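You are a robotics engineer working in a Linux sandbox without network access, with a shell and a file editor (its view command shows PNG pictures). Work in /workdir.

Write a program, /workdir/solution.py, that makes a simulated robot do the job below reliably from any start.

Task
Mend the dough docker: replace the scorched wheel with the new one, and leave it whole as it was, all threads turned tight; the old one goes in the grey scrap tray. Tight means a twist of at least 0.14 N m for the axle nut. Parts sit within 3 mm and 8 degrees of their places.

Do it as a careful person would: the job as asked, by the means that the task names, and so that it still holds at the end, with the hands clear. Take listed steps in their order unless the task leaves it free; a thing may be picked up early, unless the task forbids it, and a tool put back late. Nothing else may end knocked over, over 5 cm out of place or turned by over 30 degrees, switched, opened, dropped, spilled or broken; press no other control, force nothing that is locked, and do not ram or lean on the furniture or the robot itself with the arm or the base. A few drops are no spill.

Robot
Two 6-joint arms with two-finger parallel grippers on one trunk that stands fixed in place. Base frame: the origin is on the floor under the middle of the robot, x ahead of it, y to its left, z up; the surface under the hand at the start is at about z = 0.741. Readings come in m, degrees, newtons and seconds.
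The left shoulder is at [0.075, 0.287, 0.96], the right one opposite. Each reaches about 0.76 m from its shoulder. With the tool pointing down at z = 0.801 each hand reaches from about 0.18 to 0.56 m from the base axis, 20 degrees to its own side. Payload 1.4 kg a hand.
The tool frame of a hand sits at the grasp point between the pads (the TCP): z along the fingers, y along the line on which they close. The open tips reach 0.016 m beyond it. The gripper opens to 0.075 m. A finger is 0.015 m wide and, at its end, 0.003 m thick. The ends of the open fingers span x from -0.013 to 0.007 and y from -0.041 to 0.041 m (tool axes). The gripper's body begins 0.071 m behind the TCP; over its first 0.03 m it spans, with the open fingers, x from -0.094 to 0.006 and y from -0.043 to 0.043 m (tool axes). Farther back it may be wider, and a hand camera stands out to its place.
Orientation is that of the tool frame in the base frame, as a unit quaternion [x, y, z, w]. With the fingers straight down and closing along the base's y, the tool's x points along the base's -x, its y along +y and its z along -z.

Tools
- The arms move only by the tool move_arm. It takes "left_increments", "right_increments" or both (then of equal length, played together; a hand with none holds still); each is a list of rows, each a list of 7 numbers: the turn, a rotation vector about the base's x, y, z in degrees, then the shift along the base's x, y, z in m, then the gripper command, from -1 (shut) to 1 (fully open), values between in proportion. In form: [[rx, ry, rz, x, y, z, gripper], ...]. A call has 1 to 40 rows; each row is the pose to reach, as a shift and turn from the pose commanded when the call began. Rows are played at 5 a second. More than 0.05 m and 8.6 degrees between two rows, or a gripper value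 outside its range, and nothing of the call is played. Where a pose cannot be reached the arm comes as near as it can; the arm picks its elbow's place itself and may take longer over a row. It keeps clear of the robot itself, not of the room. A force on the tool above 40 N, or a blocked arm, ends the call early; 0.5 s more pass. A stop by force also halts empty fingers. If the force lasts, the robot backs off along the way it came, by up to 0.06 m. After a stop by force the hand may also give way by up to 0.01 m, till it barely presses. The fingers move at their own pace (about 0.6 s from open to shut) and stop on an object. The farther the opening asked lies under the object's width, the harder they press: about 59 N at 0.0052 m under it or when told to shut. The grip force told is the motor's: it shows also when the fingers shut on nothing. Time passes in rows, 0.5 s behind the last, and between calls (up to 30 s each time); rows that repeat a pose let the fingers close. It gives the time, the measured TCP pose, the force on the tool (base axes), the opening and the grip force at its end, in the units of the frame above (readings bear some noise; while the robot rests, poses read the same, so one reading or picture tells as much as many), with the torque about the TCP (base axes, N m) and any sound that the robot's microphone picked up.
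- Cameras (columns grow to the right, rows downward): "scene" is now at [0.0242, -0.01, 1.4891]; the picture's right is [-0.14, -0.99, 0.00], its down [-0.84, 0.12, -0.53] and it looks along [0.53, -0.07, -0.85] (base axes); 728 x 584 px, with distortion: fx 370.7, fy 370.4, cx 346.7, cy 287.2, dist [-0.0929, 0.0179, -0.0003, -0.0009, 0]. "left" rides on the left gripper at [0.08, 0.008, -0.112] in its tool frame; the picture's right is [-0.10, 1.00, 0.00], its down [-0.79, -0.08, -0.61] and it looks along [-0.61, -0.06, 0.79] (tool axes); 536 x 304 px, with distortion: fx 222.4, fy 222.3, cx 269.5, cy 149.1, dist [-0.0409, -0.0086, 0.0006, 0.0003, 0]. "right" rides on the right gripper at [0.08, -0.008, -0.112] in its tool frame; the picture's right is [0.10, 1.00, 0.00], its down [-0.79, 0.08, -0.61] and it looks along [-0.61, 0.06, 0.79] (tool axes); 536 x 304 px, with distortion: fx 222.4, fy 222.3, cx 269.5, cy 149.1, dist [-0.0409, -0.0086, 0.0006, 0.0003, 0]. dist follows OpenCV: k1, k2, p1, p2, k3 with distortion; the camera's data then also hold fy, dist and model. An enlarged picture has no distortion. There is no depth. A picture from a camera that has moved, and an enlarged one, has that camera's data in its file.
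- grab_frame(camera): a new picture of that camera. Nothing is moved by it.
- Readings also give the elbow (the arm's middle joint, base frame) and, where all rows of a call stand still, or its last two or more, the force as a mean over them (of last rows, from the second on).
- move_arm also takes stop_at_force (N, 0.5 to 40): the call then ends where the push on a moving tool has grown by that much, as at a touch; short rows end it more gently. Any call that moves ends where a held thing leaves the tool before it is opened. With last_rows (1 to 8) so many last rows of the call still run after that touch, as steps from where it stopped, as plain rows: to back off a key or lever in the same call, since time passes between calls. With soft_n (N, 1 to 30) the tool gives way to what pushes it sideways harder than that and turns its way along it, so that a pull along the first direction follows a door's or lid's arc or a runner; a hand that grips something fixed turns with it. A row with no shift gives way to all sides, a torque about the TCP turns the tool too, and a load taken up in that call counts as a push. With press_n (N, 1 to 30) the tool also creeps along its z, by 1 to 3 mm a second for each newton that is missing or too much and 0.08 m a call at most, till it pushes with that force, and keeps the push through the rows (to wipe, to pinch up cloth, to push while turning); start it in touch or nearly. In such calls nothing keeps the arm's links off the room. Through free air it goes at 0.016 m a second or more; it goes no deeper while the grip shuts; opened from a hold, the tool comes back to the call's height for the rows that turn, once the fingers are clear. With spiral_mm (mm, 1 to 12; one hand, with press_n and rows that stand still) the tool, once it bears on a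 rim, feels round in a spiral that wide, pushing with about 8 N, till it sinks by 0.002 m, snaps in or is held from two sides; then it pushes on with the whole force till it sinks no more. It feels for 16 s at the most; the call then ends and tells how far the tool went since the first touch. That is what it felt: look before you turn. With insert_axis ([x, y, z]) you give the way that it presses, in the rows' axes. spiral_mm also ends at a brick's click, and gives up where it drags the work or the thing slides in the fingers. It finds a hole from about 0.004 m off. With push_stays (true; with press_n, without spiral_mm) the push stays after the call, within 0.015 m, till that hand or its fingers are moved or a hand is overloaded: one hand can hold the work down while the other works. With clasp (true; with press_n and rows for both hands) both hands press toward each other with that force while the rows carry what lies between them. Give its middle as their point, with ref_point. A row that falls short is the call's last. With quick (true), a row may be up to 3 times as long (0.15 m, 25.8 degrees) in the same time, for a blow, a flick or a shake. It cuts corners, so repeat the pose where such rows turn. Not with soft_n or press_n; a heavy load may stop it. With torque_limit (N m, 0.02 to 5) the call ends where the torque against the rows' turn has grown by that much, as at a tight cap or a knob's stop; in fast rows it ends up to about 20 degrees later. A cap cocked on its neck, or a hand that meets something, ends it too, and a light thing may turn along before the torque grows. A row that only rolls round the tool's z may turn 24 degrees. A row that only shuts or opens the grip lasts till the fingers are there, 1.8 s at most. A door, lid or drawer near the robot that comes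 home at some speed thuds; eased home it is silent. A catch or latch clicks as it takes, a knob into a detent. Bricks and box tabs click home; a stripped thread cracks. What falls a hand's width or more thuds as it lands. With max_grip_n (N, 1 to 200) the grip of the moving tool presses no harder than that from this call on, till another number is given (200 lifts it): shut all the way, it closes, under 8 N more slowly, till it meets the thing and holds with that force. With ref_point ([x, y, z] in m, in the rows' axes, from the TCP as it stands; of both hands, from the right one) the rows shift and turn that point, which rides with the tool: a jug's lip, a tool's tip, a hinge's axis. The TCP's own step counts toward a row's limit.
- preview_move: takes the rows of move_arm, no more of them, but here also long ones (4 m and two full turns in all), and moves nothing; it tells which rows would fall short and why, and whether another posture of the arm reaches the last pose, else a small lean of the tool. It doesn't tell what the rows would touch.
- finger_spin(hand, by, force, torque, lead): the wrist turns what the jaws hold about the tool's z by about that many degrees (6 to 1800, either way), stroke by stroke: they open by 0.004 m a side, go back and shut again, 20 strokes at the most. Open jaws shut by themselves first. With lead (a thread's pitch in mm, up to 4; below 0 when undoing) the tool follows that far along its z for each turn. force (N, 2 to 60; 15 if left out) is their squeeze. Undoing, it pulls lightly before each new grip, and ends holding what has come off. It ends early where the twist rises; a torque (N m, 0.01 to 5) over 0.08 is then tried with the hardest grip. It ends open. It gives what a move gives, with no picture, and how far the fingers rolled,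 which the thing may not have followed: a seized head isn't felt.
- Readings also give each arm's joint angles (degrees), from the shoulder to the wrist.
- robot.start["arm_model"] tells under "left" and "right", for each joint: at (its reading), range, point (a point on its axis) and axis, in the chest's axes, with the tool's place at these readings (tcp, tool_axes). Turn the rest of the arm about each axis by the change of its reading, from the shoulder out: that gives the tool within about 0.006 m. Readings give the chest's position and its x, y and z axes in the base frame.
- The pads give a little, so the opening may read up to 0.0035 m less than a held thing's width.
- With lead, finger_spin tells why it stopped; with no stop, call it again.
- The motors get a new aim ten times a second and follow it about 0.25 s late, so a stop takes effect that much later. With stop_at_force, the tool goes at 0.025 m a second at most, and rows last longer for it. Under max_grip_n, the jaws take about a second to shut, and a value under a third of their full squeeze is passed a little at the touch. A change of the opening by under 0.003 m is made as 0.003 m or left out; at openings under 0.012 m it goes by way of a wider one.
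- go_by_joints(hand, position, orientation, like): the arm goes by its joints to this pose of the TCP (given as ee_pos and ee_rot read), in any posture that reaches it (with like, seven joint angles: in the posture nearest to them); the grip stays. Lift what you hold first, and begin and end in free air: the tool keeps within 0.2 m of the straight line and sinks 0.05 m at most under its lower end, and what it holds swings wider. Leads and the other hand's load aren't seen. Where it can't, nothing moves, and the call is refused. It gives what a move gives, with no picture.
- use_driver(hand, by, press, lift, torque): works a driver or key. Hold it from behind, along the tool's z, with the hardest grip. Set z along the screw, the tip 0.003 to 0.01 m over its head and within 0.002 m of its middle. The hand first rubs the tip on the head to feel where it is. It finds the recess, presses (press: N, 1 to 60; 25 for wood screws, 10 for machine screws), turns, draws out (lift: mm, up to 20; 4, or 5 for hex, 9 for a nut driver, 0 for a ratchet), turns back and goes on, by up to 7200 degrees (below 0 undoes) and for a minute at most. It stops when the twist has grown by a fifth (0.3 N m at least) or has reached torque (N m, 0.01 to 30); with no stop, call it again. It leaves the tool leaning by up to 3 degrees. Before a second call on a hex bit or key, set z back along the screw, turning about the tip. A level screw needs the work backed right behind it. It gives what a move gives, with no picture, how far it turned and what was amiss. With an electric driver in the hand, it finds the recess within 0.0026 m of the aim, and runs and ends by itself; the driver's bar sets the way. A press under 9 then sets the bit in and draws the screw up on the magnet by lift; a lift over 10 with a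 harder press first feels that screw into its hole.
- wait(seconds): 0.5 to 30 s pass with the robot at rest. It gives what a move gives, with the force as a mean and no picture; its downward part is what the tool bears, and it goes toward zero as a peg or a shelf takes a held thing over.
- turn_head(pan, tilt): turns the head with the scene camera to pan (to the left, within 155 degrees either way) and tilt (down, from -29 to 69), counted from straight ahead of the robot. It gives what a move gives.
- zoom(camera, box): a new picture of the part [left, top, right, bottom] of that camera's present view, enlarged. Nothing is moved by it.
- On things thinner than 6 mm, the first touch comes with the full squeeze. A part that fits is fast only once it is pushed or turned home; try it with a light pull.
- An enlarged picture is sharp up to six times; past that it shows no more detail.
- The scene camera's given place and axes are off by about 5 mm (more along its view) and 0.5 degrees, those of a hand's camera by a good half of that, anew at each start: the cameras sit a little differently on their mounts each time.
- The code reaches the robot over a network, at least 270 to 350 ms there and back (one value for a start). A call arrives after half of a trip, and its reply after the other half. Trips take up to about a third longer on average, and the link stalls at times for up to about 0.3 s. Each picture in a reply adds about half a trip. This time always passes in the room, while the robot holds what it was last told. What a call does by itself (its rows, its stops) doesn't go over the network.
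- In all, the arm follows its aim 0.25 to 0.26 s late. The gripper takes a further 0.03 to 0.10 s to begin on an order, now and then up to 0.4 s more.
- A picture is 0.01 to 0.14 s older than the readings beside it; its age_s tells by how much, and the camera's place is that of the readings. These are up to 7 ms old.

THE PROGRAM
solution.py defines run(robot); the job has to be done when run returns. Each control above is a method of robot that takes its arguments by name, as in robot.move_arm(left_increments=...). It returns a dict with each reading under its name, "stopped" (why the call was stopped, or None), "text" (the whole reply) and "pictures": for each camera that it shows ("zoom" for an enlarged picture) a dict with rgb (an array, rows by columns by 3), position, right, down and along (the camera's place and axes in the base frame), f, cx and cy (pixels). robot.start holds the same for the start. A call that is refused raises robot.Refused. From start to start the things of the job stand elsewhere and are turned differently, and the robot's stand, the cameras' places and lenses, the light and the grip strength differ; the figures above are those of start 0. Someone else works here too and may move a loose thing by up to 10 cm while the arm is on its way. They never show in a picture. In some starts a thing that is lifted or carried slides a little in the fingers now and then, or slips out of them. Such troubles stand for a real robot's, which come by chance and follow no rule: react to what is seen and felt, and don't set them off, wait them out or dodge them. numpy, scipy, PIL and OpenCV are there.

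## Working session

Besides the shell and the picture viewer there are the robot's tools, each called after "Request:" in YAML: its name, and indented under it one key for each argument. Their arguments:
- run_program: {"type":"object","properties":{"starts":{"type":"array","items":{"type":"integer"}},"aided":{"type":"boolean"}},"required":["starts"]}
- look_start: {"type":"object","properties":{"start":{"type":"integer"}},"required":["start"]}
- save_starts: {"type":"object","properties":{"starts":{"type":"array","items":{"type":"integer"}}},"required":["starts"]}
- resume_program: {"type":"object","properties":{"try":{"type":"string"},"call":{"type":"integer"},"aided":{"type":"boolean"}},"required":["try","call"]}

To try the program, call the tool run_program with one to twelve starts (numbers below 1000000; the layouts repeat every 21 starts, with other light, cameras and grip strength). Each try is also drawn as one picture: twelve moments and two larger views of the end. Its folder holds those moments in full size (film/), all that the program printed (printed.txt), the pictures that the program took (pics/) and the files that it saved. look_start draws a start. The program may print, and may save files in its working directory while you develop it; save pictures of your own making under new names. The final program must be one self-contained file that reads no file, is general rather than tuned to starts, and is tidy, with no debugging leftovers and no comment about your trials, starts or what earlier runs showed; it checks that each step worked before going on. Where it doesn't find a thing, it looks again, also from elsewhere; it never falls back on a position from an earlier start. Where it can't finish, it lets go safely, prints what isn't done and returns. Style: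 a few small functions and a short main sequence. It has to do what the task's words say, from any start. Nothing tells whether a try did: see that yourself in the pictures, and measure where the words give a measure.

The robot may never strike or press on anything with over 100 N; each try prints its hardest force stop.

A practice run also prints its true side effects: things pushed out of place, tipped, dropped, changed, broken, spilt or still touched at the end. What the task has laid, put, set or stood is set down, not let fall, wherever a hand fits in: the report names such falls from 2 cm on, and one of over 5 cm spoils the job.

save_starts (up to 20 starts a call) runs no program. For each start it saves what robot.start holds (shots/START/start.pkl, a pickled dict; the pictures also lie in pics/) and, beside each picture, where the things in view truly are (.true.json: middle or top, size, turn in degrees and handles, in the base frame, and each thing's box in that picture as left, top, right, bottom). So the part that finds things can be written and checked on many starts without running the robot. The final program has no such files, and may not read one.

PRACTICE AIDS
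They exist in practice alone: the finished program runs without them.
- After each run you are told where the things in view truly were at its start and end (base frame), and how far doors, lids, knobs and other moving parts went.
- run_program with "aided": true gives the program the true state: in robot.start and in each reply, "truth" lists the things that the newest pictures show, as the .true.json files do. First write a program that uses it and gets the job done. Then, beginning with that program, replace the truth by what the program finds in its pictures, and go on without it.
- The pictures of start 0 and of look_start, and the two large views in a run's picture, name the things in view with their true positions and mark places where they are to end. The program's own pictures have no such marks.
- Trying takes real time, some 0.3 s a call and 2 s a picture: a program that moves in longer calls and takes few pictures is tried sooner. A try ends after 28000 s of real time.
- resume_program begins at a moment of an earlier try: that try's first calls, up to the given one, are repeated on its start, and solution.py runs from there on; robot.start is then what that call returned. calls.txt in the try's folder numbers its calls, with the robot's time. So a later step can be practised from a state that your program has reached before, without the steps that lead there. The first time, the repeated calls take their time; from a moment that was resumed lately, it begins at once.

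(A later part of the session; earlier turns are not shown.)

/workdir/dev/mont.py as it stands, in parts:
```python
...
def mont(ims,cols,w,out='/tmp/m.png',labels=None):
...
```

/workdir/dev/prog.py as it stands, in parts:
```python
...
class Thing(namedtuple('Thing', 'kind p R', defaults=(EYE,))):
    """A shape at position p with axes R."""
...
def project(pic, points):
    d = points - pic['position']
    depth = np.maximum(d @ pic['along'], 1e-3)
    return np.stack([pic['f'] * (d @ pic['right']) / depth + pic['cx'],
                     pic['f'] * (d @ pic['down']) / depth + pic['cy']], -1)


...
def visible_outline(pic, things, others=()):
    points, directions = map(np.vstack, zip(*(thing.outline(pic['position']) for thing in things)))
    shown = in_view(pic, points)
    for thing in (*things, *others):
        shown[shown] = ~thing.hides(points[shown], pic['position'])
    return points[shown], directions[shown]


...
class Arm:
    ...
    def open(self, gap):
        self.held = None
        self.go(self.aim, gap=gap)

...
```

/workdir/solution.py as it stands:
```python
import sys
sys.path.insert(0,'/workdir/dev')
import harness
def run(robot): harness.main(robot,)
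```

```bash
cd /workdir/dev && cat src/d_find.py src/e_work.py
```

```text
# ---------------------------------------------------------------- finding things

def step_aside(bench, arm):
    """Take an arm out of the other's way and out of the scene camera's view."""
    side = 1 if arm.side == 'left' else -1
    p = np.array([.27, .48 * side, 1.])
    if norm(arm.aim[0] - p) > .02:
        arm.rise(bench.cruise, step=.015)
        arm.go((p, tool_axes(40 * side, 10)), step=.04)


def travel(bench, arm, pose, gap=None):
    """Go to a pose: up, across above everything, and straight down."""
    for other in bench.arms:
        if other is not arm:
            step_aside(bench, other)
    p, R = pose
    if norm((p - arm.aim[0])[:2]) > .02 or norm(turn_vector(R @ arm.aim[1].T)) > 8:
        arm.rise(bench.cruise, step=.015)
        arm.go((at_height(p, max(p[2], bench.cruise)), R), gap=gap)
    sinks = p[2] < arm.aim[0][2] - .01
    arm.go(pose, gap=gap, step=.015)
    if sinks:
        arm.trim()


def calibrate(arm):
    p, R = arm.aim
    for swing in (0, 30, -30):
        arm.go((p, turn(UP * swing) @ R))
        arm.calibrate()
        if arm.mount is not None:
            return
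    raise Snag(f'the {arm.side} hand camera does not show its fingers')


def scene_zoom(bench, points):
    return bench.robot.zoom(camera='scene', box=zoom_box(bench.view, points))['pictures']['zoom']


def scene_close_up(bench, p, radius):
    return scene_zoom(bench, p + radius * (bench.view['right'] + bench.view['down']) * [[1], [-1]])


def overview(bench):
    """Enlarged scene pictures that cover the table, with both arms out of the way."""
    for arm in bench.arms:
        step_aside(bench, arm)
    if bench.view is None:
        bench.robot.turn_head(pan=0, tilt=58)
        bench.view = bench.robot.grab_frame(camera='scene')['pictures']['scene']
    return [scene_zoom(bench, grid((.2, .8), ys, bench.table).reshape(-1, 3)) for ys in ((-.02, .52), (-.44, .14))]


def side_views(bench):
    """Hand camera pictures from both sides of the docker, which show what it hides from the scene camera."""
    for swing in (-45, 45, 0):
        for arm in bench.arms:
            heading = arm.heading(bench.axle.p) + swing
            pose = bench.axle.p + turn(UP * heading) @ [-.03, 0, .06], tool_axes(heading, 15)
            if not arm.held and arm.solve(*(np.array([v]) for v in pose))[0][0]:
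                travel(bench, arm, pose)
                yield arm.look(arm.p + turn(UP * heading) @ [.1, 0, -.2], .13)


def look_for(bench, kind, z, test, pics=None):
    """The places where the scene camera, or failing that a hand camera, shows a thing that passes the test."""
    docker = [] if bench.axle is None else bench.stack()
    scene = pics or overview(bench)
    found = sorted(((score, pic, thing) for pic in scene for score, thing in sweep(pic, kind, z, docker)
                    if test(pic, thing)), key=lambda entry: -entry[0])
    seen = []
    for _, _, thing in found:
        if len(seen) < 4 and all(norm(thing.p - p) > .02 for p in seen):
            seen.append(thing.p)
            yield scene_close_up(bench, thing.p, .1 if kind != 'wheel' else .07), thing
    for pic in side_views(bench) if docker else ():
        for _, thing in sweep(pic, kind, z, docker)[:3]:
            if test(pic, thing):
                yield pic, thing


def find_docker(bench, pics):
    """The axle, the way the frame points and the level of the scorched wheel."""
    for pic, nut in look_for(bench, 'nut', bench.table + AXLE_HEIGHT + NUT_TIGHT, lambda *_: True, pics):
        bench.axle = Thing('axle', nut.p - NUT_TIGHT * UP)
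        score, stack = search(pic, bench.stack()[1:7], .008, np.arange(-20, 21, 10) * MM, phases_of('wheel'))
        if score > .3:
            break
    else:
        raise Snag('the docker was not found')
    _, stack = refine(pic, stack, bench.stack()[:1], doubt=(10, 10, 8, .3, .3, 30))
    bench.axle = axle_of(stack[0], LEVELS - 1)
    bench.table = bench.axle.p[2] - AXLE_HEIGHT
    tones = {level: colour(pic, on_axle(bench.axle, level), 22, 5.4, bench.stack()) for level in range(0, LEVELS, 2)}
    bench.scorched = max(tones, key=lambda level: np.nan_to_num(tones[level][0] - 2 * tones[level][2], nan=-99))
    jig = Thing('jig', at_height(bench.axle.p, bench.table))
    _, (jig,) = max((search(tile, [jig], .004, phases=np.arange(0, 360, 2), coarse=2) for tile in pics),
                    key=lambda entry: entry[0])
    bench.frame = bearing(jig.R[:, 0])


def find_tray(bench, pics=None):
    for pic, tray in look_for(bench, 'tray', bench.table, lambda pic, tray: wall_shade(pic, tray) < .7, pics):
        score, things = search(pic, [tray], .01, phases=phases_of('tray'), coarse=1.6)
        _, (tray,) = refine(pic, things, doubt=(10, 10, .3, .1, .1, 10))
        if score > .6 and wall_shade(pic, tray) < .55:
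            bench.tray = tray
            return
    raise Snag('the scrap tray was not found')


def looks_like(pic, part, name):
    """Whether the colour of a part's face, against the table round it, suits the part."""
    face = colour(pic, part, *{'nut': (10, 9), 'wheel': (12, 6), 'spacer': (9.5, 6)}[part.kind])
    red, green, blue = face - colour(pic, part, SHAPES[part.kind].size + 14, -6)
    if part.kind == 'spacer':
        return red - green > .4
    if part.kind == 'nut':
        return green < -.1 and red - green < .4
    return (red - blue > .35) == (name == SCRAP)


def find_part(bench, name, kind, pics=None):
    """Look all over the table for a part that is not where it was, or has not been seen yet."""
    bench.loose.pop(name, None)

    def plausible(pic, part):
        return looks_like(pic, part, name) and distances(part.p, bench.blocks()) > SHAPES[kind].size * MM / 2

    for pic, part in look_for(bench, kind, bench.table + HOLDS[kind].base * MM, plausible, pics):
        score, things = search(pic, [part], .008, phases=phases_of(kind), others=bench.stack())
        fit, (part,) = refine(pic, things, bench.stack(), doubt=(10, 10, .3, .5, .5, 30))
        if score > .4 and fit > .45 and looks_like(pic, part, name):
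            bench.loose[name] = part
            return
    raise Snag(f'the {name} was not found')


def survey(bench):
    for arm in bench.arms:
        calibrate(arm)
    pics = overview(bench)
    find_docker(bench, pics)
    find_tray(bench, pics)
    find_part(bench, NEW, 'wheel', pics)
    bench.map_clutter(pics)
    way = bench.way_to_take('stack', bench.stack()[0], bench.arms, [PITCH])
    if not way:
        raise Snag('the nut is out of reach')
    bench.arm = way.arm


def see(arm, things, reach, radius, others=(), phases=(0,), middle=None, doubt=(10, 10, 10, 4, 4, 30)):
    """A new hand camera picture, and the first of some things that lie within the reach of their place, or None."""
    pic = arm.look(things[0].p if middle is None else middle, radius)
    others = [*others, *arm.fingers()]
    score, things = search(pic, things, reach, np.linspace(-reach, reach, 2 * int(reach / .006) + 3), phases, others)
    fit, things = refine(pic, things, others, doubt)
    return pic, things[0] if score > .28 and fit > .42 else None


def see_held(arm):
    """Measure how the part sits in the fingers now, as it may have slid."""
    if not arm.grips(arm.held.kind):
        raise Snag(f'the {arm.held.kind} slipped out of the fingers')
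    _, part = see(arm, arm.in_hand(), .008, .026, phases=phases_of(arm.held.kind), doubt=(5, 5, 5, 10, 10, 30))
    if part:
        arm.hold(part)


def see_axle(bench, rough=False):
    """Measure where the axle stands, by the parts that are surely on it; the picture."""
    arm, reach = bench.arm, .024 if rough else .007
    parts = [on_axle(bench.axle, level) for level in range(bench.count)][:-5:-1]
    top = [bench.axle] if bench.nut is None else bench.stack()[:1]
    unsure = [] if rough or bench.nut is None else top
    bare = bench.axle.p - parts[0].p
    pic, part = see(arm, parts + top[len(unsure):], reach, .02 + reach + norm(bare) / 2, unsure + arm.in_hand(),
                    phases_of('wheel') if rough else (0,), parts[0].p + bare * .4)
    if part:
        bench.axle = axle_of(arm.level(pic, part), bench.count - 1)
        arm.table = bench.table = bench.axle.p[2] - AXLE_HEIGHT
        return pic
    if rough:
        raise Snag('the axle was not seen')
    return see_axle(bench, rough=True)


def see_tray(bench, arm):
    """Measure where the tray stands under the hand; if it is not there, look for it anew."""
    tray = Thing('tray', at_height(bench.tray.p, arm.table), bench.tray.R)
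    pic, others = arm.look(tray.p + .015 * UP, .1), arm.in_hand() + arm.fingers()
    score, things = search(pic, [tray], .025, np.linspace(-.02, .02, 9), (-3, 0, 3), others, coarse=1.2)
    _, (tray,) = refine(pic, things, others, doubt=(10, 10, 2, .3, .3, 10))
    if score > .5 and wall_shade(pic, tray) < .7:
        bench.tray = Thing('tray', at_height(tray.p, bench.table), turn(UP * bearing(tray.R[:, 0])))
    else:
        find_tray(bench)


def lift_over(bench, pic, seat):
    """How far above its seat a part is on the axle, or None if it is not on it."""
    others = [bench.axle, *(on_axle(bench.axle, level) for level in range(bench.count)[-2:]), *bench.arm.fingers()]
    for lift in np.arange(0, bench.axle.p[2] + .012 - seat.p[2], .004):
        score, (part,) = search(pic, [seat.moved(lift * UP)], .003, phases=phases_of(seat.kind), others=others)
        if score > .42:
            ray = part.p - pic['position']
            part = part.moved(ray * ((seat.p - part.p)[:2] @ ray[:2]) / (ray[:2] @ ray[:2]))
            fit, (part,) = refine(pic, [part], others, doubt=(.15, .15, 5, 4, 4, 30))
            if fit > .5:
                return part.p[2] - seat.p[2]
    return None


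def see_nut(bench):
    """Measure how high the nut is on the axle; None if it is off."""
    lift = lift_over(bench, see_axle(bench), nut_on(bench.axle, NUT_TIGHT))
    bench.nut = None if lift is None else NUT_TIGHT + lift
    return bench.nut


# ---------------------------------------------------------------- moving parts about

def carry_pose(arm, p, heading):
    """Pose of the tool that has the part in its fingers upright at p."""
    R = tool_axes(heading, arm.pitch)
    R = righting(R @ arm.held.R[:, 2]) @ R
    return p - R @ arm.held.p, R


def holder(bench):
    """The arm that has a part in its fingers, if any."""
    for arm in bench.arms:
        if arm.held and not arm.grips(arm.held.kind):
            arm.open(OPEN)
    return next((arm for arm in bench.arms if arm.held), None)


def grasp(arm, part, heading, pitch):
    if not arm.settle(*hand_pose(part.kind, part.p, heading, pitch)):
        raise Snag(f'the fingers did not get round the {part.kind}')
    arm.hold(part)
    arm.held, arm.pitch = arm.held.moved(arm.held.p * [0, -1, 0]), pitch
    arm.shut()
    if not arm.grips(part.kind):
        arm.open(HOLDS[part.kind].gap)
        raise Snag(f'the fingers missed the {part.kind}')


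def see_loose(bench, arm, name, part, reach):
    """Measure where a loose part lies; None if it is not about there."""
    pic, part = see(arm, [part], reach, .03 + reach, bench.stack(), phases_of(part.kind))
    if part and looks_like(pic, part, name):
        bench.loose[name] = arm.level(pic, part)
        return bench.loose[name]
    return None


def take_up(bench, name, kind, arms, pitches):
    """Take a part off the table; whether one of the arms can get at it with one of the pitches."""
    for _ in range(6):
        if name not in bench.loose:
            find_part(bench, name, kind)
        part = bench.loose[name]
        way = bench.way_to_take(name, part, arms, pitches)
        if not way:
            return False
        travel(bench, way.arm, hand_pose(kind, part.p + .04 * UP, way.heading, way.pitch), HOLDS[kind].gap)
        seen = see_loose(bench, way.arm, name, part, .024)
        if not seen:
            del bench.loose[name]
        elif norm(seen.p - part.p) < .005:
            way.arm.table = seen.p[2] - HOLDS[kind].base * MM
            grasp(way.arm, seen, way.heading, way.pitch)
            del bench.loose[name]
            way.arm.rise(seen.p[2] + .04)
            return True
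    raise Snag(f'the {name} could not be taken up')


def set_down(bench, name, way, gap):
    """Lower the part in the hand until it rests, let go, and look where it lies."""
    arm = way.arm
    see_held(arm)
    p, R = carry_pose(arm, way.p + (arm.table - bench.table) * UP, way.heading)
    if not arm.settle(p + .006 * UP, R) and arm.p[2] > p[2] + .012 or arm.lower(p - .02 * UP, R):
        raise Snag(f'the {name} did not come to rest where it should')
    part, = arm.in_hand()
    arm.open(gap)
    bench.loose[name] = part
    arm.rise(p[2] + .04)
    if not see_loose(bench, arm, name, part, .01):
        del bench.loose[name]


def park(bench, name, near, also=None):
    """Put the part in the hand on a spot of the table that is seen to be bare."""
    arm = holder(bench)
    for _ in range(4):
        way = bench.way_to_park(arm, arm.held.kind, near, also)
        if not way:
            break
        travel(bench, arm, carry_pose(arm, way.p + .07 * UP, way.heading))
        patch = at_height(way.p, 0) + grid(*[np.linspace(-.03, .03, 13)] * 2, arm.table)
        taken = roughness(arm.look(way.p, .05), patch) > 1.5
        if taken.sum() < 6:
            return set_down(bench, name, way, HOLDS[arm.held.kind].gap)
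        bench.clutter = np.vstack([bench.clutter, patch[taken]])
    raise Snag(f'no free spot was found for the {name}')


def fetch(bench, name, kind, arm, pitch):
    """Have an arm hold a part with this pitch, by way of the table if it is held or can be reached only otherwise."""
    def handy(way):
        return bench.way_to_take(name, Thing(kind, way.p), [arm], [pitch])

    for _ in range(5):
        if holder(bench) is arm and arm.pitch == pitch:
            return
        if holder(bench):
            park(bench, name, arm.model['point'][0] * [1, .3, 0] + [.32, 0, 0], handy)
        elif not (take_up(bench, name, kind, [arm], [pitch]) or take_up(bench, name, kind, bench.arms, PITCHES)):
            break
    raise Snag(f'the {name} cannot be reached')


def in_tray(bench, part):
    return (abs((part.p - bench.tray.p) @ bench.tray.R)[:2] < [.066, .046]).all()


def scrap(bench):
    """Lay the scorched wheel in the scrap tray."""
    for _ in range(5):
        arm = holder(bench)
        way = arm and bench.way_into_tray([arm], [arm.pitch]) or bench.way_into_tray(bench.arms, PITCHES)
        if not way:
            raise Snag('the scrap tray is out of reach')
        fetch(bench, SCRAP, 'wheel', way.arm, way.pitch)
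        travel(bench, way.arm, carry_pose(way.arm, way.p + .075 * UP, way.heading))
        before = bench.tray
        see_tray(bench, way.arm)
        if norm((bench.tray.p - before.p)[:2]) < .004:
            set_down(bench, SCRAP, way, .06)
            if SCRAP not in bench.loose or in_tray(bench, bench.loose[SCRAP]):
                return
    raise Snag('the scorched wheel is not in the tray')


# ---------------------------------------------------------------- the parts on the axle

def name_at(level):
    return f'{kind_at(level)} {level // 2 + 1}'


def hover_over_axle(bench, kind):
    """Open fingers above the axle; their heading."""
    heading = bench.arm.heading(bench.axle.p)
    travel(bench, bench.arm, hand_pose(kind, bench.axle.p + .025 * UP, heading, PITCH), HOLDS[kind].gap)
    return heading


def lift_of_level(bench, level):
    """Look whether the part of the top level is on the axle; how far above its seat, or None."""
    hover_over_axle(bench, kind_at(level))
    bench.count = level
    return lift_over(bench, see_axle(bench), on_axle(bench.axle, level))


def take_off(bench, level, name):
    """Draw the top part off the axle and, unless it is scrap, put it by."""
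    arm = bench.arm
    if not holder(bench):
        lift = lift_of_level(bench, level)
        if lift is None:
            return find_part(bench, name, kind_at(level))
        grasp(arm, on_axle(bench.axle, level).moved(lift * UP), arm.heading(bench.axle.p), PITCH)
    arm.rise(bench.cruise, step=.006)
    if name != SCRAP:
        park(bench, name, bench.axle.p)
    else:
        see_held(arm)


def slide_on(bench, seat):
    """Bring the hole of the part in the hand over the axle and lower it to a seat (a function of the axle)."""
    arm, kind = bench.arm, bench.arm.held.kind
    heading, over = arm.heading(bench.axle.p), (HOLDS[kind].base + 14) * MM
    travel(bench, arm, carry_pose(arm, bench.axle.p + over * UP, heading))
    for _ in range(5):
        see_held(arm)
        see_axle(bench)
        part, = arm.in_hand()
        twist = wrap(bearing(bench.axle.R[:, 0]) - bearing(part.R[:, 0]), 30) if kind == 'wheel' else 0
        if norm((part.p - bench.axle.p)[:2]) < .002 and abs(twist) < 3 and part.R[2, 2] > np.cos(np.radians(2)):
            break
        heading += twist
        arm.settle(*carry_pose(arm, bench.axle.p + over * UP, heading))
    p, R = carry_pose(arm, at_height(bench.axle.p, seat(bench.axle).p[2]), heading)
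    arm.settle(at_height(p, arm.p[2] - .009), R)
    arm.lower(p - .004 * UP, R)
    if arm.p[2] > p[2] + .003:
        arm.rise(bench.cruise)
        raise Snag(f'the {kind} caught on the axle')


def put_on(bench, level, name):
    """Put a part on the axle and see that it sits on the one below."""
    arm, kind = bench.arm, kind_at(level)
    lift = None if holder(bench) or name in bench.loose else lift_of_level(bench, level)
    if lift is None or lift > .002:
        if lift is None:
            fetch(bench, name, kind, arm, PITCH)
        else:
            grasp(arm, on_axle(bench.axle, level).moved(lift * UP), arm.heading(bench.axle.p), PITCH)
            arm.rise(bench.cruise, step=.006)
        slide_on(bench, lambda axle: on_axle(axle, level))
        arm.open(HOLDS[kind].gap)
        arm.rise(bench.axle.p[2] + .03)
        lift = lift_of_level(bench, level)
    if lift is None or lift > .002:
        raise Snag(f'the {name} is not on its seat')
    bench.count = level + 1


# ---------------------------------------------------------------- the nut

def stroke(bench, direction, press=.001, **options):
    """Grip the nut, turn it a quarter about the axle (direction 1 undoes) and let go; whether it went all the way."""
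    arm, nut = bench.arm, bench.stack()[0]
    headings = arm.heading(nut.p) + direction * np.linspace(-45, 45, 13)
    arm.go(hand_pose('nut', nut.p, headings[0], PITCH), gap=HOLDS['nut'].gap, angle=8.3)
    arm.trim()
    arm.shut()
    if not arm.grips('nut'):
        arm.open(HOLDS['nut'].gap)
        raise Snag('the fingers missed the nut')
    options.setdefault('angle', 8.3)
    through = arm.move(*(hand_pose('nut', nut.p - press * UP, heading, PITCH) for heading in headings[1:]), **options)
    arm.open(HOLDS['nut'].gap)
    return through


def fingers_round_nut(bench):
    """Bring the open fingers round the nut; whether it is on the axle."""
    heading = hover_over_axle(bench, 'nut')
    see_axle(bench, rough=True)
    if see_nut(bench) is None:
        return False
    hover_over_axle(bench, 'nut')
    if not bench.arm.settle(*hand_pose('nut', bench.stack()[0].p, heading, PITCH)):
        raise Snag('the fingers did not get round the nut')
    return True


def unscrew(bench):
    """Turn the nut until it has risen off its thread."""
    for _ in range(12):
        before = bench.nut
        for _ in range(4 if before < NUT_FREE - MM else 2):
            stroke(bench, 1)
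        if see_nut(bench) is None:
            raise Snag('the nut is not to be seen on the axle')
        if bench.nut > NUT_FREE - MM and bench.nut < before + .3 * MM:
            return
    raise Snag('the nut does not come loose')


def take_nut_off(bench):
    arm = bench.arm
    if not holder(bench):
        if not fingers_round_nut(bench):
            return find_part(bench, NUT, 'nut')
        unscrew(bench)
        nut = bench.stack()[0]
        arm.go(hand_pose('nut', nut.p, arm.heading(nut.p), PITCH))
        grasp(arm, nut, arm.heading(nut.p), PITCH)
        bench.nut = None
    arm.rise(bench.cruise, step=.005)
    park(bench, NUT, bench.axle.p)


def put_nut_on(bench):
    arm = bench.arm
    if holder(bench) or NUT in bench.loose or not fingers_round_nut(bench):
        fetch(bench, NUT, 'nut', arm, PITCH)
        slide_on(bench, lambda axle: nut_on(axle, NUT_FREE))
        arm.open(HOLDS['nut'].gap)
        bench.nut = NUT_FREE
    for _ in range(12):
        if see_nut(bench) is None:
            raise Snag('the nut is not on the axle')
        if not all(stroke(bench, -1, .003, torque_limit=.2) for _ in range(4)):
            break
    see_nut(bench)
    stroke(bench, -1, torque_limit=.2, angle=2)
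    see_nut(bench)


# ---------------------------------------------------------------- the job

def attempt(step, bench, *args):
    """Do a step; each begins with what it finds, so after a snag it is simply begun again."""
    for tries_left in reversed(range(5)):
        try:
            return step(bench, *args)
        except Snag as snag:
            if not tries_left:
                raise
            print(f'Trying again: {snag}.')


def mend(bench):
    attempt(survey, bench)
    levels = range(bench.scorched, LEVELS)
    attempt(take_nut_off, bench)
    for level in reversed(levels):
        attempt(take_off, bench, level, SCRAP if level == bench.scorched else name_at(level))
    attempt(scrap, bench)
    for level in levels:
        attempt(put_on, bench, level, NEW if level == bench.scorched else name_at(level))
    attempt(put_nut_on, bench)


def run(robot):
    bench = Bench(robot)
    try:
        mend(bench)
        print('The docker is mended.')
    except Snag as snag:
        print(f'Not done: {snag}.')
    for arm in bench.arms:
        step_aside(bench, arm)
```

```bash
cd /workdir/dev && cat harness.py build.sh mk.sh ed.py mont.py t9.py; ls /workdir /workdir/runs | head -80
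```

```text
"""Development wrapper: logs calls, keeps pictures with overlays, saves checkpoints for resume_program."""
import sys,os,pickle,time,traceback,json
import numpy as np,cv2
sys.path.insert(0,'/workdir/dev')
import prog
from prog import *
np.set_printoptions(precision=1,suppress=True,linewidth=250,floatmode='fixed')
OUT=open('out.txt','w')
def log(*a): print(*a,file=OUT,flush=True)
class G: n=0;bench=None;truth=[];depth=0;clock=0;last={}
SKIP=('clock','left_','right_','chest','head')
class Proxy:
    def __init__(s,robot): s._r=robot;s.start=robot.start;s.Refused=robot.Refused
    def __getattr__(s,name):
        f=getattr(s._r,name)
        def call(**k):
            G.n+=1
            try:r=f(**k)
            except Exception as e: log(f'#{G.n} {name} REFUSED',e);raise
            if r.get('truth'):G.truth=r['truth']
            G.clock=r.get('clock',G.clock)
            for c,p in r.get('pictures',{}).items(): p['n']=G.n
            G.reply=r;G.k=k
            if name=='preview_move' and 'short' in r['text']:log(f'   #{G.n} preview',r['text'][:150])
            return r
        return call
def true_changes():
    out=[];now=set()
    for t in G.truth:
        if 'centre' in t:
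            key=(t['name'],*t['centre'],t['yaw'],t['tilt']);now.add(key)
            if not any(k[0]==key[0] and max(abs(a-b) for a,b in zip(k[1:4],key[1:4]))<.0015 and abs(k[4]-key[4])<3 and abs(k[5]-key[5])<2 for k in G.last):out.append('%s %.3f %.3f %.3f y%d t%d'%key)
    G.last=now or G.last
    return '; '.join(out)
def wrap_(obj,name,after):
    f=getattr(obj,name)
    def g(*a,**k):
        r=f(*a,**k);after(r,*a,**k);return r
    setattr(obj,name,g)
def after_move(ok,arm,*poses,**k):
    r=G.reply;h=arm.side;ex=[l for l in r['text'].split('\n') if 'joints allow' not in l and not l.startswith(SKIP)]
    log(f"   #{G.n} {h[0]} {sys._getframe(2).f_code.co_name if sys._getframe(2).f_code.co_name!='go' else sys._getframe(3).f_code.co_name} t{G.clock:.0f} p",arm.p*1e3,'lag',(arm.aim[0]-arm.p)*1e3,turn_vector(arm.aim[1]@arm.R.T),'h%.0f'%bearing(-arm.R[:,0]),'F',np.array(r[h+'_ft_force']),'Mz %.2f w %.1f'%(arm.torque,arm.width*1e3),r['stopped'] or '',ex or '')
def overlay(pic,things,others,text):
    im=np.ascontiguousarray(pic['rgb'][:,:,::-1]);P,_=visible_outline(pic,things,others)
    for u in project(pic,P)[::2]:cv2.circle(im,tuple(int(x*16) for x in u),9,(0,255,0),-1,cv2.LINE_AA,4)
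    cv2.putText(im,text,(4,im.shape[0]-6),0,.45,(0,255,255),1,cv2.LINE_AA);return im
def after_search(r,pic,things,*a,**k): G.score=r[0]
def after_refine(r,pic,things,others=(),*a,**k):
    who=sys._getframe(2).f_code.co_name;who=sys._getframe(3).f_code.co_name if who=='see' else who;t=r[1][0]
    log(f"  *{pic.get('n')} {who} {t.kind} score {G.score:.2f} fit {r[0]:.2f} p",t.p*1e3,'tilt',np.degrees(t.R[:2,2]),'yaw %.0f'%bearing(t.R[:,0]))
    os.makedirs('fits',exist_ok=True);G.fits=getattr(G,'fits',0)+1
    cv2.imwrite(f"fits/{pic.get('n',0):04d}_{G.fits:03d}_{who}.jpg",overlay(pic,r[1],others,f'{t.kind} {G.score:.2f} {r[0]:.2f}'))
    keep(pic,dict(who=who,start=[tuple(x) for x in things],end=[tuple(x) for x in r[1]],others=[tuple(x) for x in others],fit=r[0],score=G.score))
KEPT={}
def keep(pic,note=None):
    os.makedirs('kept',exist_ok=True);n=pic.get('n',0)
    if n not in KEPT:
        cv2.imwrite(f'kept/{n:04d}.png',pic['rgb'][:,:,::-1]);KEPT[n]=dict({k:v for k,v in pic.items() if isinstance(k,str) and k!='rgb'},notes=[])
    if note:KEPT[n]['notes'].append(dict(note,cam={k:pic[k] for k in('position',*AXES)}))
    pickle.dump(KEPT[n],open(f'kept/{n:04d}.pkl','wb'))
wrap_(prog.Arm,'move',after_move);wrap_(prog,'search',after_search);wrap_(prog,'refine',after_refine)
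wrap_(prog.Arm,'look',lambda r,*a:keep(r));wrap_(prog,'scene_zoom',lambda r,*a:keep(r))
wrap_(prog.Arm,'level',lambda r,arm,*a:log('      lean',turn_vector(arm.lean),'p',r.p*1e3))
wrap_(prog.Arm,'open',lambda r,*a,**k:(lambda c:c and log('      TRUE',c))(true_changes()))
wrap_(prog,'lift_over',lambda r,*a,**k:log('      lift',r and round(r*1e3,2)))
wrap_(prog,'roughness',lambda r,pic,pts:pts.shape[0]<20 and log('      rough max %.2f n>1.5: %d'%(r.max(),(r>1.5).sum())))
def after_way(w,bench,ways,kind,gap,but,*a,**k):
    log('   way',sys._getframe(2).f_code.co_name,kind,w and (w.arm.side,str(w.p*1e3),'swing %.0f'%(w.heading-w.arm.heading(w.p)),w.pitch,str(np.array(bench.room(w.arm,[w],kind,gap,but)).ravel()*1e3)))
wrap_(prog.Bench,'best_way',after_way)
def after_looks(r,pic,part,name):
    if sys._getframe(2).f_code.co_name!='plausible':
        face=colour(pic,part,*{'nut':(10,9),'wheel':(12,6),'spacer':(9.5,6)}[part.kind]);log('      looks',name,r,'face',np.exp(face),'rel %.2f %.2f %.2f'%tuple(face-colour(pic,part,SHAPES[part.kind].size+14,-6)))
wrap_(prog,'looks_like',after_looks)
class Pk(pickle.Pickler):
    def persistent_id(s,o): return 'robot' if isinstance(o,Proxy) else None
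class Un(pickle.Unpickler):
    def persistent_load(s,i): return G.robot
class Stop(Exception):pass
def main(robot,resume=None,until=99,after=None):
    G.robot=Proxy(robot);attempt=prog.attempt;G.step=0;t0=time.time()
    prog.print=lambda *a:(log('PRINT',*a),print(*a))
    first=0
    if resume:
        ck=Un(open(f'/workdir/runs/{resume[0]}/ck/{resume[1]}.pkl','rb')).load();G.n=ck['n'];first=resume[1];prog.Bench=lambda r:ck['bench']
    def att(step,bench,*args):
        G.bench=bench
        if G.depth:return attempt(step,bench,*args)
        i=G.step;G.step+=1
        if i<first:return
        prog.Bench=type(bench);os.makedirs('ck',exist_ok=True);Pk(open(f'ck/{i}.pkl','wb')).dump(dict(n=G.n,bench=bench))
        log(f'== {i} {step.__name__} {args} call {G.n} t{G.clock:.0f} real {time.time()-t0:.0f}s cpu {time.process_time():.0f}s')
        if i>until:raise Stop
        G.depth+=1
        try:return attempt(step,bench,*args)
        finally:G.depth-=1
    prog.attempt=att
    try:prog.run(G.robot)
    except Stop:pass
    except Exception:log(traceback.format_exc());raise
    if after:after(G.bench)
    log(f'== end call {G.n} t{G.clock:.0f} real {time.time()-t0:.0f}s cpu {time.process_time():.0f}s')
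#!/bin/sh
cd /workdir/dev; cat src/[a-z]_*.py > prog.py
#!/bin/sh
# usage: mk.sh "args for main"
/workdir/dev/build.sh
printf "import sys\nsys.path.insert(0,'/workdir/dev')\nimport harness\ndef run(robot): harness.main(robot,$1)\n" > /workdir/solution.py
cd /workdir/dev; python3 -c "import prog"
def sub(f,*pairs):
    f='/workdir/dev/src/'+f;s=open(f).read()
    for a,b in pairs:
        assert s.count(a)==1,(f,s.count(a),a[:70])
        s=s.replace(a,b)
    open(f,'w').write(s)
def cut(f,a,b,new):
    f='/workdir/dev/src/'+f;s=open(f).read();i=s.index(a);j=s.index(b,i+1) if b else len(s);open(f,'w').write(s[:i]+new+s[j:])
import sys,cv2,numpy as np
def mont(ims,cols,w,out='/tmp/m.png',labels=None):
    ims=[cv2.resize(i,(w,int(i.shape[0]*w/i.shape[1])),interpolation=cv2.INTER_AREA) for i in ims]
    if labels:
        for i,l in zip(ims,labels): cv2.putText(i,str(l),(4,14),0,0.45,(0,255,255),1,cv2.LINE_AA)
    rows=[]
    for k in range(0,len(ims),cols):
        r=ims[k:k+cols];h=max(i.shape[0] for i in r)
        r=[np.pad(i,((0,h-i.shape[0]),(0,0),(0,0))) for i in r]+[np.zeros((h,w,3),np.uint8)]*(cols-len(r))
        rows.append(np.hstack(r))
    cv2.imwrite(out,np.vstack(rows))
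if __name__=='__main__':
    f=sys.argv[3:]
    mont([cv2.imread(x) for x in f],int(sys.argv[1]),int(sys.argv[2]),labels=[x.split('/')[-1][:-4] for x in f])
import sys,time,pickle,json
from prog import *
np.set_printoptions(precision=0,suppress=True,linewidth=200)
class Fake:
    def __init__(s,n): s.start=pickle.load(open(f'/workdir/shots/{n}/start.pkl','rb'))
    def preview_move(s,**k): return dict(text='ok')
def show(B,w,kind,gap,but): return '-' if not w else f"{w.arm.side[0]} sw{w.heading-w.arm.heading(w.p):.0f} p{w.pitch} room{np.array(B.room(w.arm,[w],kind,gap,but)).ravel()*1e3}"
for n,d in pickle.load(open('benches.pkl','rb')).items():
    if len(sys.argv)>1 and str(n) not in sys.argv[1:]:continue
    T={t['name']:t for c in('scene','left','right') for t in json.load(open(f'/workdir/shots/{n}/pics/000_{c}.true.json'))['things']}
    B=Bench(Fake(n));B.__dict__.update(d);t=T['grey scrap tray'];off=B.axle.p-T['axle nut']['centre']
    B.tray=Thing('tray',at_height(t['top']+off,B.table),turn(UP*t['yaw']));B.clutter=B.clutter[distances(B.clutter,B.blocks())>.04]
    t0=time.time();w0=B.way_to_take('stack',B.stack()[0],B.arms,[30]);s0=show(B,w0,'nut',.048,'stack');B.nut=None;B.count=6
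    w=B.way_to_take(NEW,B.loose[NEW],B.arms[:1],[30]);w2=B.way_to_take(NEW,B.loose[NEW],B.arms,PITCHES)
    a=B.way_into_tray(B.arms[:1],[30]);b=B.way_into_tray(B.arms,PITCHES)
    print(n,'nut',s0,'| wheel',show(B,w,'wheel',.068,NEW),'/',show(B,w2,'wheel',.068,NEW),'| tray',show(B,a,'wheel',.06,'tray'),'/',show(B,b,'wheel',.06,'tray'),b and (b.p-B.tray.p)[:2]*1e3,'%.0fs'%(time.time()-t0),flush=True)
/workdir:
dev
pics
runs
shots
solution.py
start0

/workdir/runs:
002_start1
003_start1
004_start1
005_start1
006_start1
007_start1
008_start1
009_start0
009_start10
009_start2
009_start3
009_start4
009_start5
009_start6
009_start7
009_start8
009_start9
010_start11
010_start14
010_start15
010_start16
010_start17
010_start18
010_start19
011_start9
```

```bash
cd /workdir/dev && ./mk.sh "until=2" && cat /workdir/solution.py
```

```text
import sys
sys.path.insert(0,'/workdir/dev')
import harness
def run(robot): harness.main(robot,until=2)
```

Request:
run_program:
  starts: [3]
  aided: true

```text
start 3: the program ran to its end; ended at 59 s after 27 calls; force stops 0; side effects: none; picture: runs/012_start3/film.png
truly, at the start (base frame, m): spiked wheel middle [0.503, 0.106, 0.759], turned -82.0 degrees; spiked wheel middle [0.503, 0.106, 0.783], turned -82.0 degrees; spiked wheel middle [0.503, 0.106, 0.806], turned -82.0 degrees; new wheel middle [0.36, 0.224, 0.739], turned 109.0 degrees; spiked wheel middle [0.503, 0.106, 0.854], turned -82.0 degrees; spiked wheel middle [0.503, 0.106, 0.878], turned -82.0 degrees; axle nut middle [0.503, 0.106, 0.898], turned 88.0 degrees; scorched wheel middle [0.503, 0.106, 0.83], turned -82.0 degrees; grey scrap tray top [0.432, -0.24, 0.737], turned -55.0 degrees; docker frame middle [0.515, 0.016, 0.823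], turned -82.0 degrees; scrap tray middle [0.432, -0.24, 0.748], turned -55.0 degrees
truly, at the end (base frame, m): spiked wheel middle [0.503, 0.106, 0.759], turned -82.0 degrees; spiked wheel middle [0.503, 0.106, 0.783], turned -82.0 degrees; spiked wheel middle [0.503, 0.106, 0.806], turned -82.0 degrees; spacer middle [0.503, 0.106, 0.818], turned -82.0 degrees; new wheel middle [0.36, 0.224, 0.739], turned 109.0 degrees; spacer middle [0.503, 0.106, 0.842], turned -82.0 degrees; spiked wheel middle [0.503, 0.106, 0.854], turned -82.0 degrees; spacer middle [0.503, 0.106, 0.866], turned -82.0 degrees; spiked wheel middle [0.503, 0.106, 0.878], turned -82.0 degrees; axle nut middle [0.503, 0.106, 0.898], turned 88.0 degrees; scorched wheel middle [0.503, 0.106, 0.83], turned -82.0 degrees; grey scrap tray top [0.432, -0.24, 0.737], turned -55.0 degrees; scrap tray middle [0.432, -0.24, 0.748], turned -55.0 degrees
Trying again: the axle was not seen.
Trying again: the axle was not seen.
Trying again: the axle was not seen.
Trying again: the axle was not seen.
Not done: the axle was not seen.
```

```bash
cd /workdir/runs/012_start3 && cat out.txt | cut -c1-220; ls fits; rm -f /tmp/m.png; python3 /workdir/dev/mont.py 3 520 $(ls fits/*.jpg | head -9)
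```

```text
== 0 survey () call 0 t0 real 0s cpu 0s
   #1 l calibrate t1 p [ 304.7  140.3 1022.3] lag [-0.1  0.0  0.0] [-0.0  0.1 -0.0] h0 F [ 0.0 -0.3  0.1] Mz 0.03 w 75.0  
  *2 calibrate finger score 0.91 fit 0.84 p [ 303.2  180.8 1024.8] tilt [ 0.5 -0.1] yaw -180
   #3 r calibrate t3 p [ 263.1  -77.0 1021.5] lag [0.0 0.0 0.1] [0.0 0.0 0.0] h0 F [0.1 1.0 1.1] Mz -0.01 w 75.0  
  *4 calibrate finger score 0.88 fit 0.89 p [ 263.2  -40.3 1031.7] tilt [ 0.3 -0.1] yaw -180
   #5 l step_aside t6 p [ 268.9  479.5 1000.1] lag [ 1.1  0.5 -0.1] [-0.3 -0.3  0.2] h40 F [0.4 0.5 1.5] Mz 0.02 w 75.0  
   #6 r step_aside t9 p [ 265.9 -480.0 1002.3] lag [ 4.1  0.0 -2.3] [ 0.3 -0.2  0.2] h-40 F [-2.1  2.1 -1.7] Mz -0.02 w 75.0  
  *11 find_docker wheel score 0.37 fit 0.67 p [493.7  99.8 881.3] tilt [0.0 0.2] yaw 8
  *12 find_tray tray score 0.94 fit 0.33 p [ 425.4 -245.9  736.2] tilt [ 0.0 -0.1] yaw 126
  *13 find_part wheel score 0.62 fit 0.68 p [352.0 215.5 741.7] tilt [0.3 0.1] yaw 19
      looks new wheel True face [239.0 232.0 218.0] rel 0.33 0.37 0.43
   way way_to_take nut ('left', '[493.7  99.9 898.9]', 'swing 0', 30, '[72.5  inf]')
== 1 take_nut_off () call 14 t11 real 52s cpu 26s
   #15 l travel t44 p [486.3 103.8 948.0] lag [ 2.2 -1.5  0.8] [ 0.1  0.1 -0.7] h-24 F [-4.7  2.3 -1.2] Mz -0.04 w 47.9  
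   #16 l travel t46 p [487.8 102.6 945.0] lag [ 0.7 -0.3 -4.3] [ 0.4  0.5 -0.5] h-24 F [ 0.7 -0.6  1.2] Mz 0.04 w 47.9  
  *17 see_axle wheel score 0.41 fit 0.38 p [502.5  96.8 884.1] tilt [0.8 2.0] yaw 13
PRINT Trying again: the axle was not seen.
   #18 l travel t48 p [487.7 102.5 945.2] lag [ 0.8 -0.2 -4.5] [ 0.4  0.5 -0.7] h-24 F [ 0.4  0.1 -0.5] Mz 0.00 w 47.9  
  *19 see_axle wheel score 0.41 fit 0.38 p [502.7  96.7 883.9] tilt [0.9 1.8] yaw 13
PRINT Trying again: the axle was not seen.
   #20 l travel t50 p [487.7 102.5 945.2] lag [ 0.8 -0.2 -4.5] [ 0.4  0.5 -0.7] h-24 F [0.1 0.9 0.5] Mz -0.01 w 47.9  
  *21 see_axle wheel score 0.41 fit 0.39 p [502.4  96.9 884.2] tilt [0.7 1.9] yaw 13
PRINT Trying again: the axle was not seen.
   #22 l travel t52 p [487.7 102.5 945.2] lag [ 0.8 -0.2 -4.5] [ 0.4  0.5 -0.7] h-24 F [-0.4 -0.1  0.7] Mz 0.03 w 47.9  
  *23 see_axle wheel score 0.41 fit 0.38 p [502.5  96.9 884.1] tilt [0.8 1.7] yaw 13
PRINT Trying again: the axle was not seen.
   #24 l travel t53 p [487.7 102.5 945.2] lag [ 0.8 -0.2 -4.5] [ 0.4  0.5 -0.7] h-24 F [-0.4  0.3  0.4] Mz 0.03 w 47.9  
  *25 see_axle wheel score 0.42 fit 0.38 p [502.7  96.7 883.9] tilt [0.9 2.0] yaw 13
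PRINT Not done: the axle was not seen.
   #26 l rise t55 p [487.8 103.1 951.0] lag [ 0.7 -0.8 -2.2] [ 0.3  0.4 -0.6] h-24 F [-1.4  0.5 -1.9] Mz 0.04 w 47.9  
   #27 l step_aside t58 p [269.7 479.5 998.0] lag [0.3 0.5 2.0] [-0.3  0.3  0.2] h40 F [-0.5 -0.3  0.5] Mz 0.01 w 47.9  
== end call 27 t58 real 68s cpu 28s
0002_001_calibrate.jpg
0004_002_calibrate.jpg
0011_003_find_docker.jpg
0012_004_find_tray.jpg
0013_005_find_part.jpg
0017_006_see_axle.jpg
0019_007_see_axle.jpg
0021_008_see_axle.jpg
0023_009_see_axle.jpg
0025_010_see_axle.jpg
```

View /tmp/m.png

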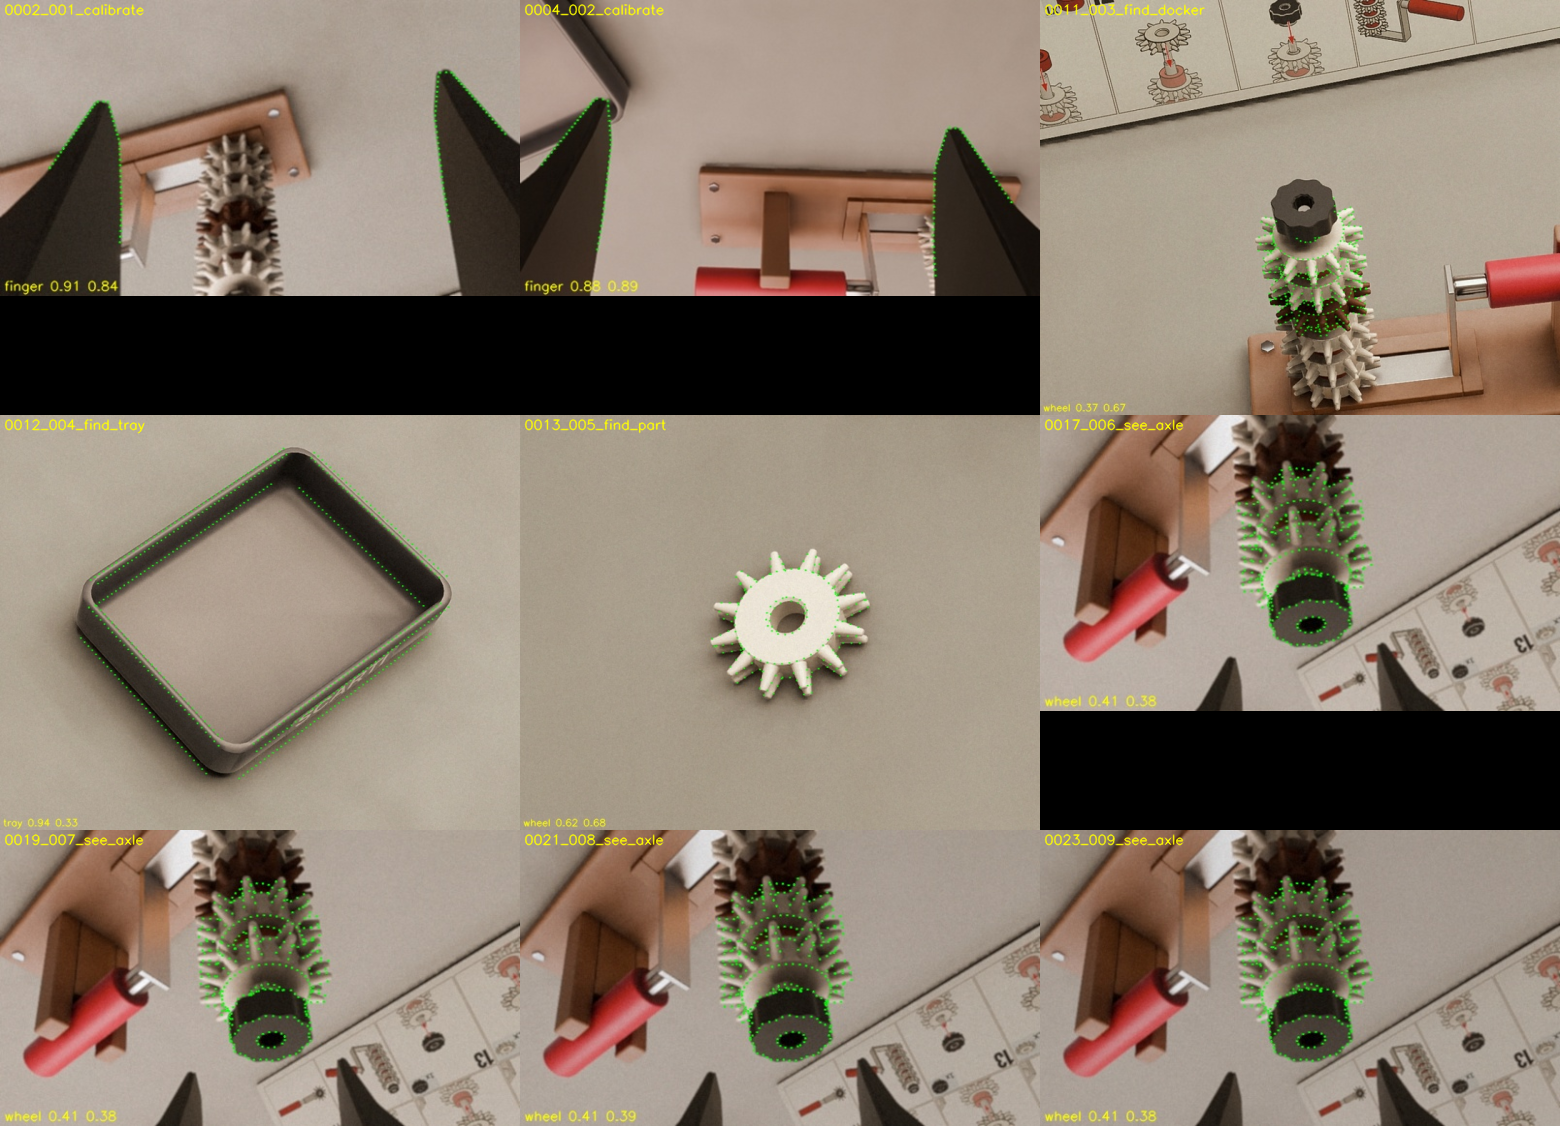

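```bash
cd /workdir/dev && cat > kv.py <<'E'
"""load kept pictures; big overlays"""
import sys,pickle,cv2,numpy as np
sys.path.insert(0,'/workdir/dev')
from prog import *
from mont import mont
np.set_printoptions(precision=1,suppress=True,linewidth=250,floatmode='fixed')
def load(run,n):
    d=pickle.load(open(f'/workdir/runs/{run}/kept/{int(n):04d}.pkl','rb'));d['rgb']=cv2.imread(f'/workdir/runs/{run}/kept/{int(n):04d}.png')[:,:,::-1].copy()
    for t in d['notes']:
        for k in('start','end','others'):t[k]=[Thing(*x) for x in t[k]]
    if d['notes']:d.update(d['notes'][0]['cam'])
    return d
def big(pic,things,others=(),W=780,dots=True,pad=12):
    P,_=visible_outline(pic,things,others);uv=project(pic,P);lo=np.maximum(uv.min(0)-pad,0).astype(int);hi=(uv.max(0)+pad).astype(int)
    im=pic['rgb'][lo[1]:hi[1],lo[0]:hi[0],::-1];s=W/max(im.shape[:2]);im=cv2.resize(im,None,fx=s,fy=s,interpolation=cv2.INTER_CUBIC)
    if dots:
        for u in (uv-lo+.5)*s-.5:cv2.circle(im,tuple(int(x*16) for x in u),14,(0,255,0),-1,cv2.LINE_AA,4)
    return np.pad(im,((0,W-im.shape[0]),(0,W-im.shape[1]),(0,0)))
if __name__=='__main__':
    ims=[]
    for n in sys.argv[2:]:
        n,*k=n.split(':');p=load(sys.argv[1],n);t=p['notes'][int(k[0]) if k else 0];p.update(t['cam']);ims+=[big(p,t['end'],t['others'])]
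        if len(sys.argv)==3:ims+=[big(p,t['end'],t['others'],dots=False)]
    mont(ims,min(len(ims),3),780 if len(ims)<3 else 520)
E
rm -f /tmp/m.png; python3 kv.py 012_start3 17
```

```text
(no output)
```

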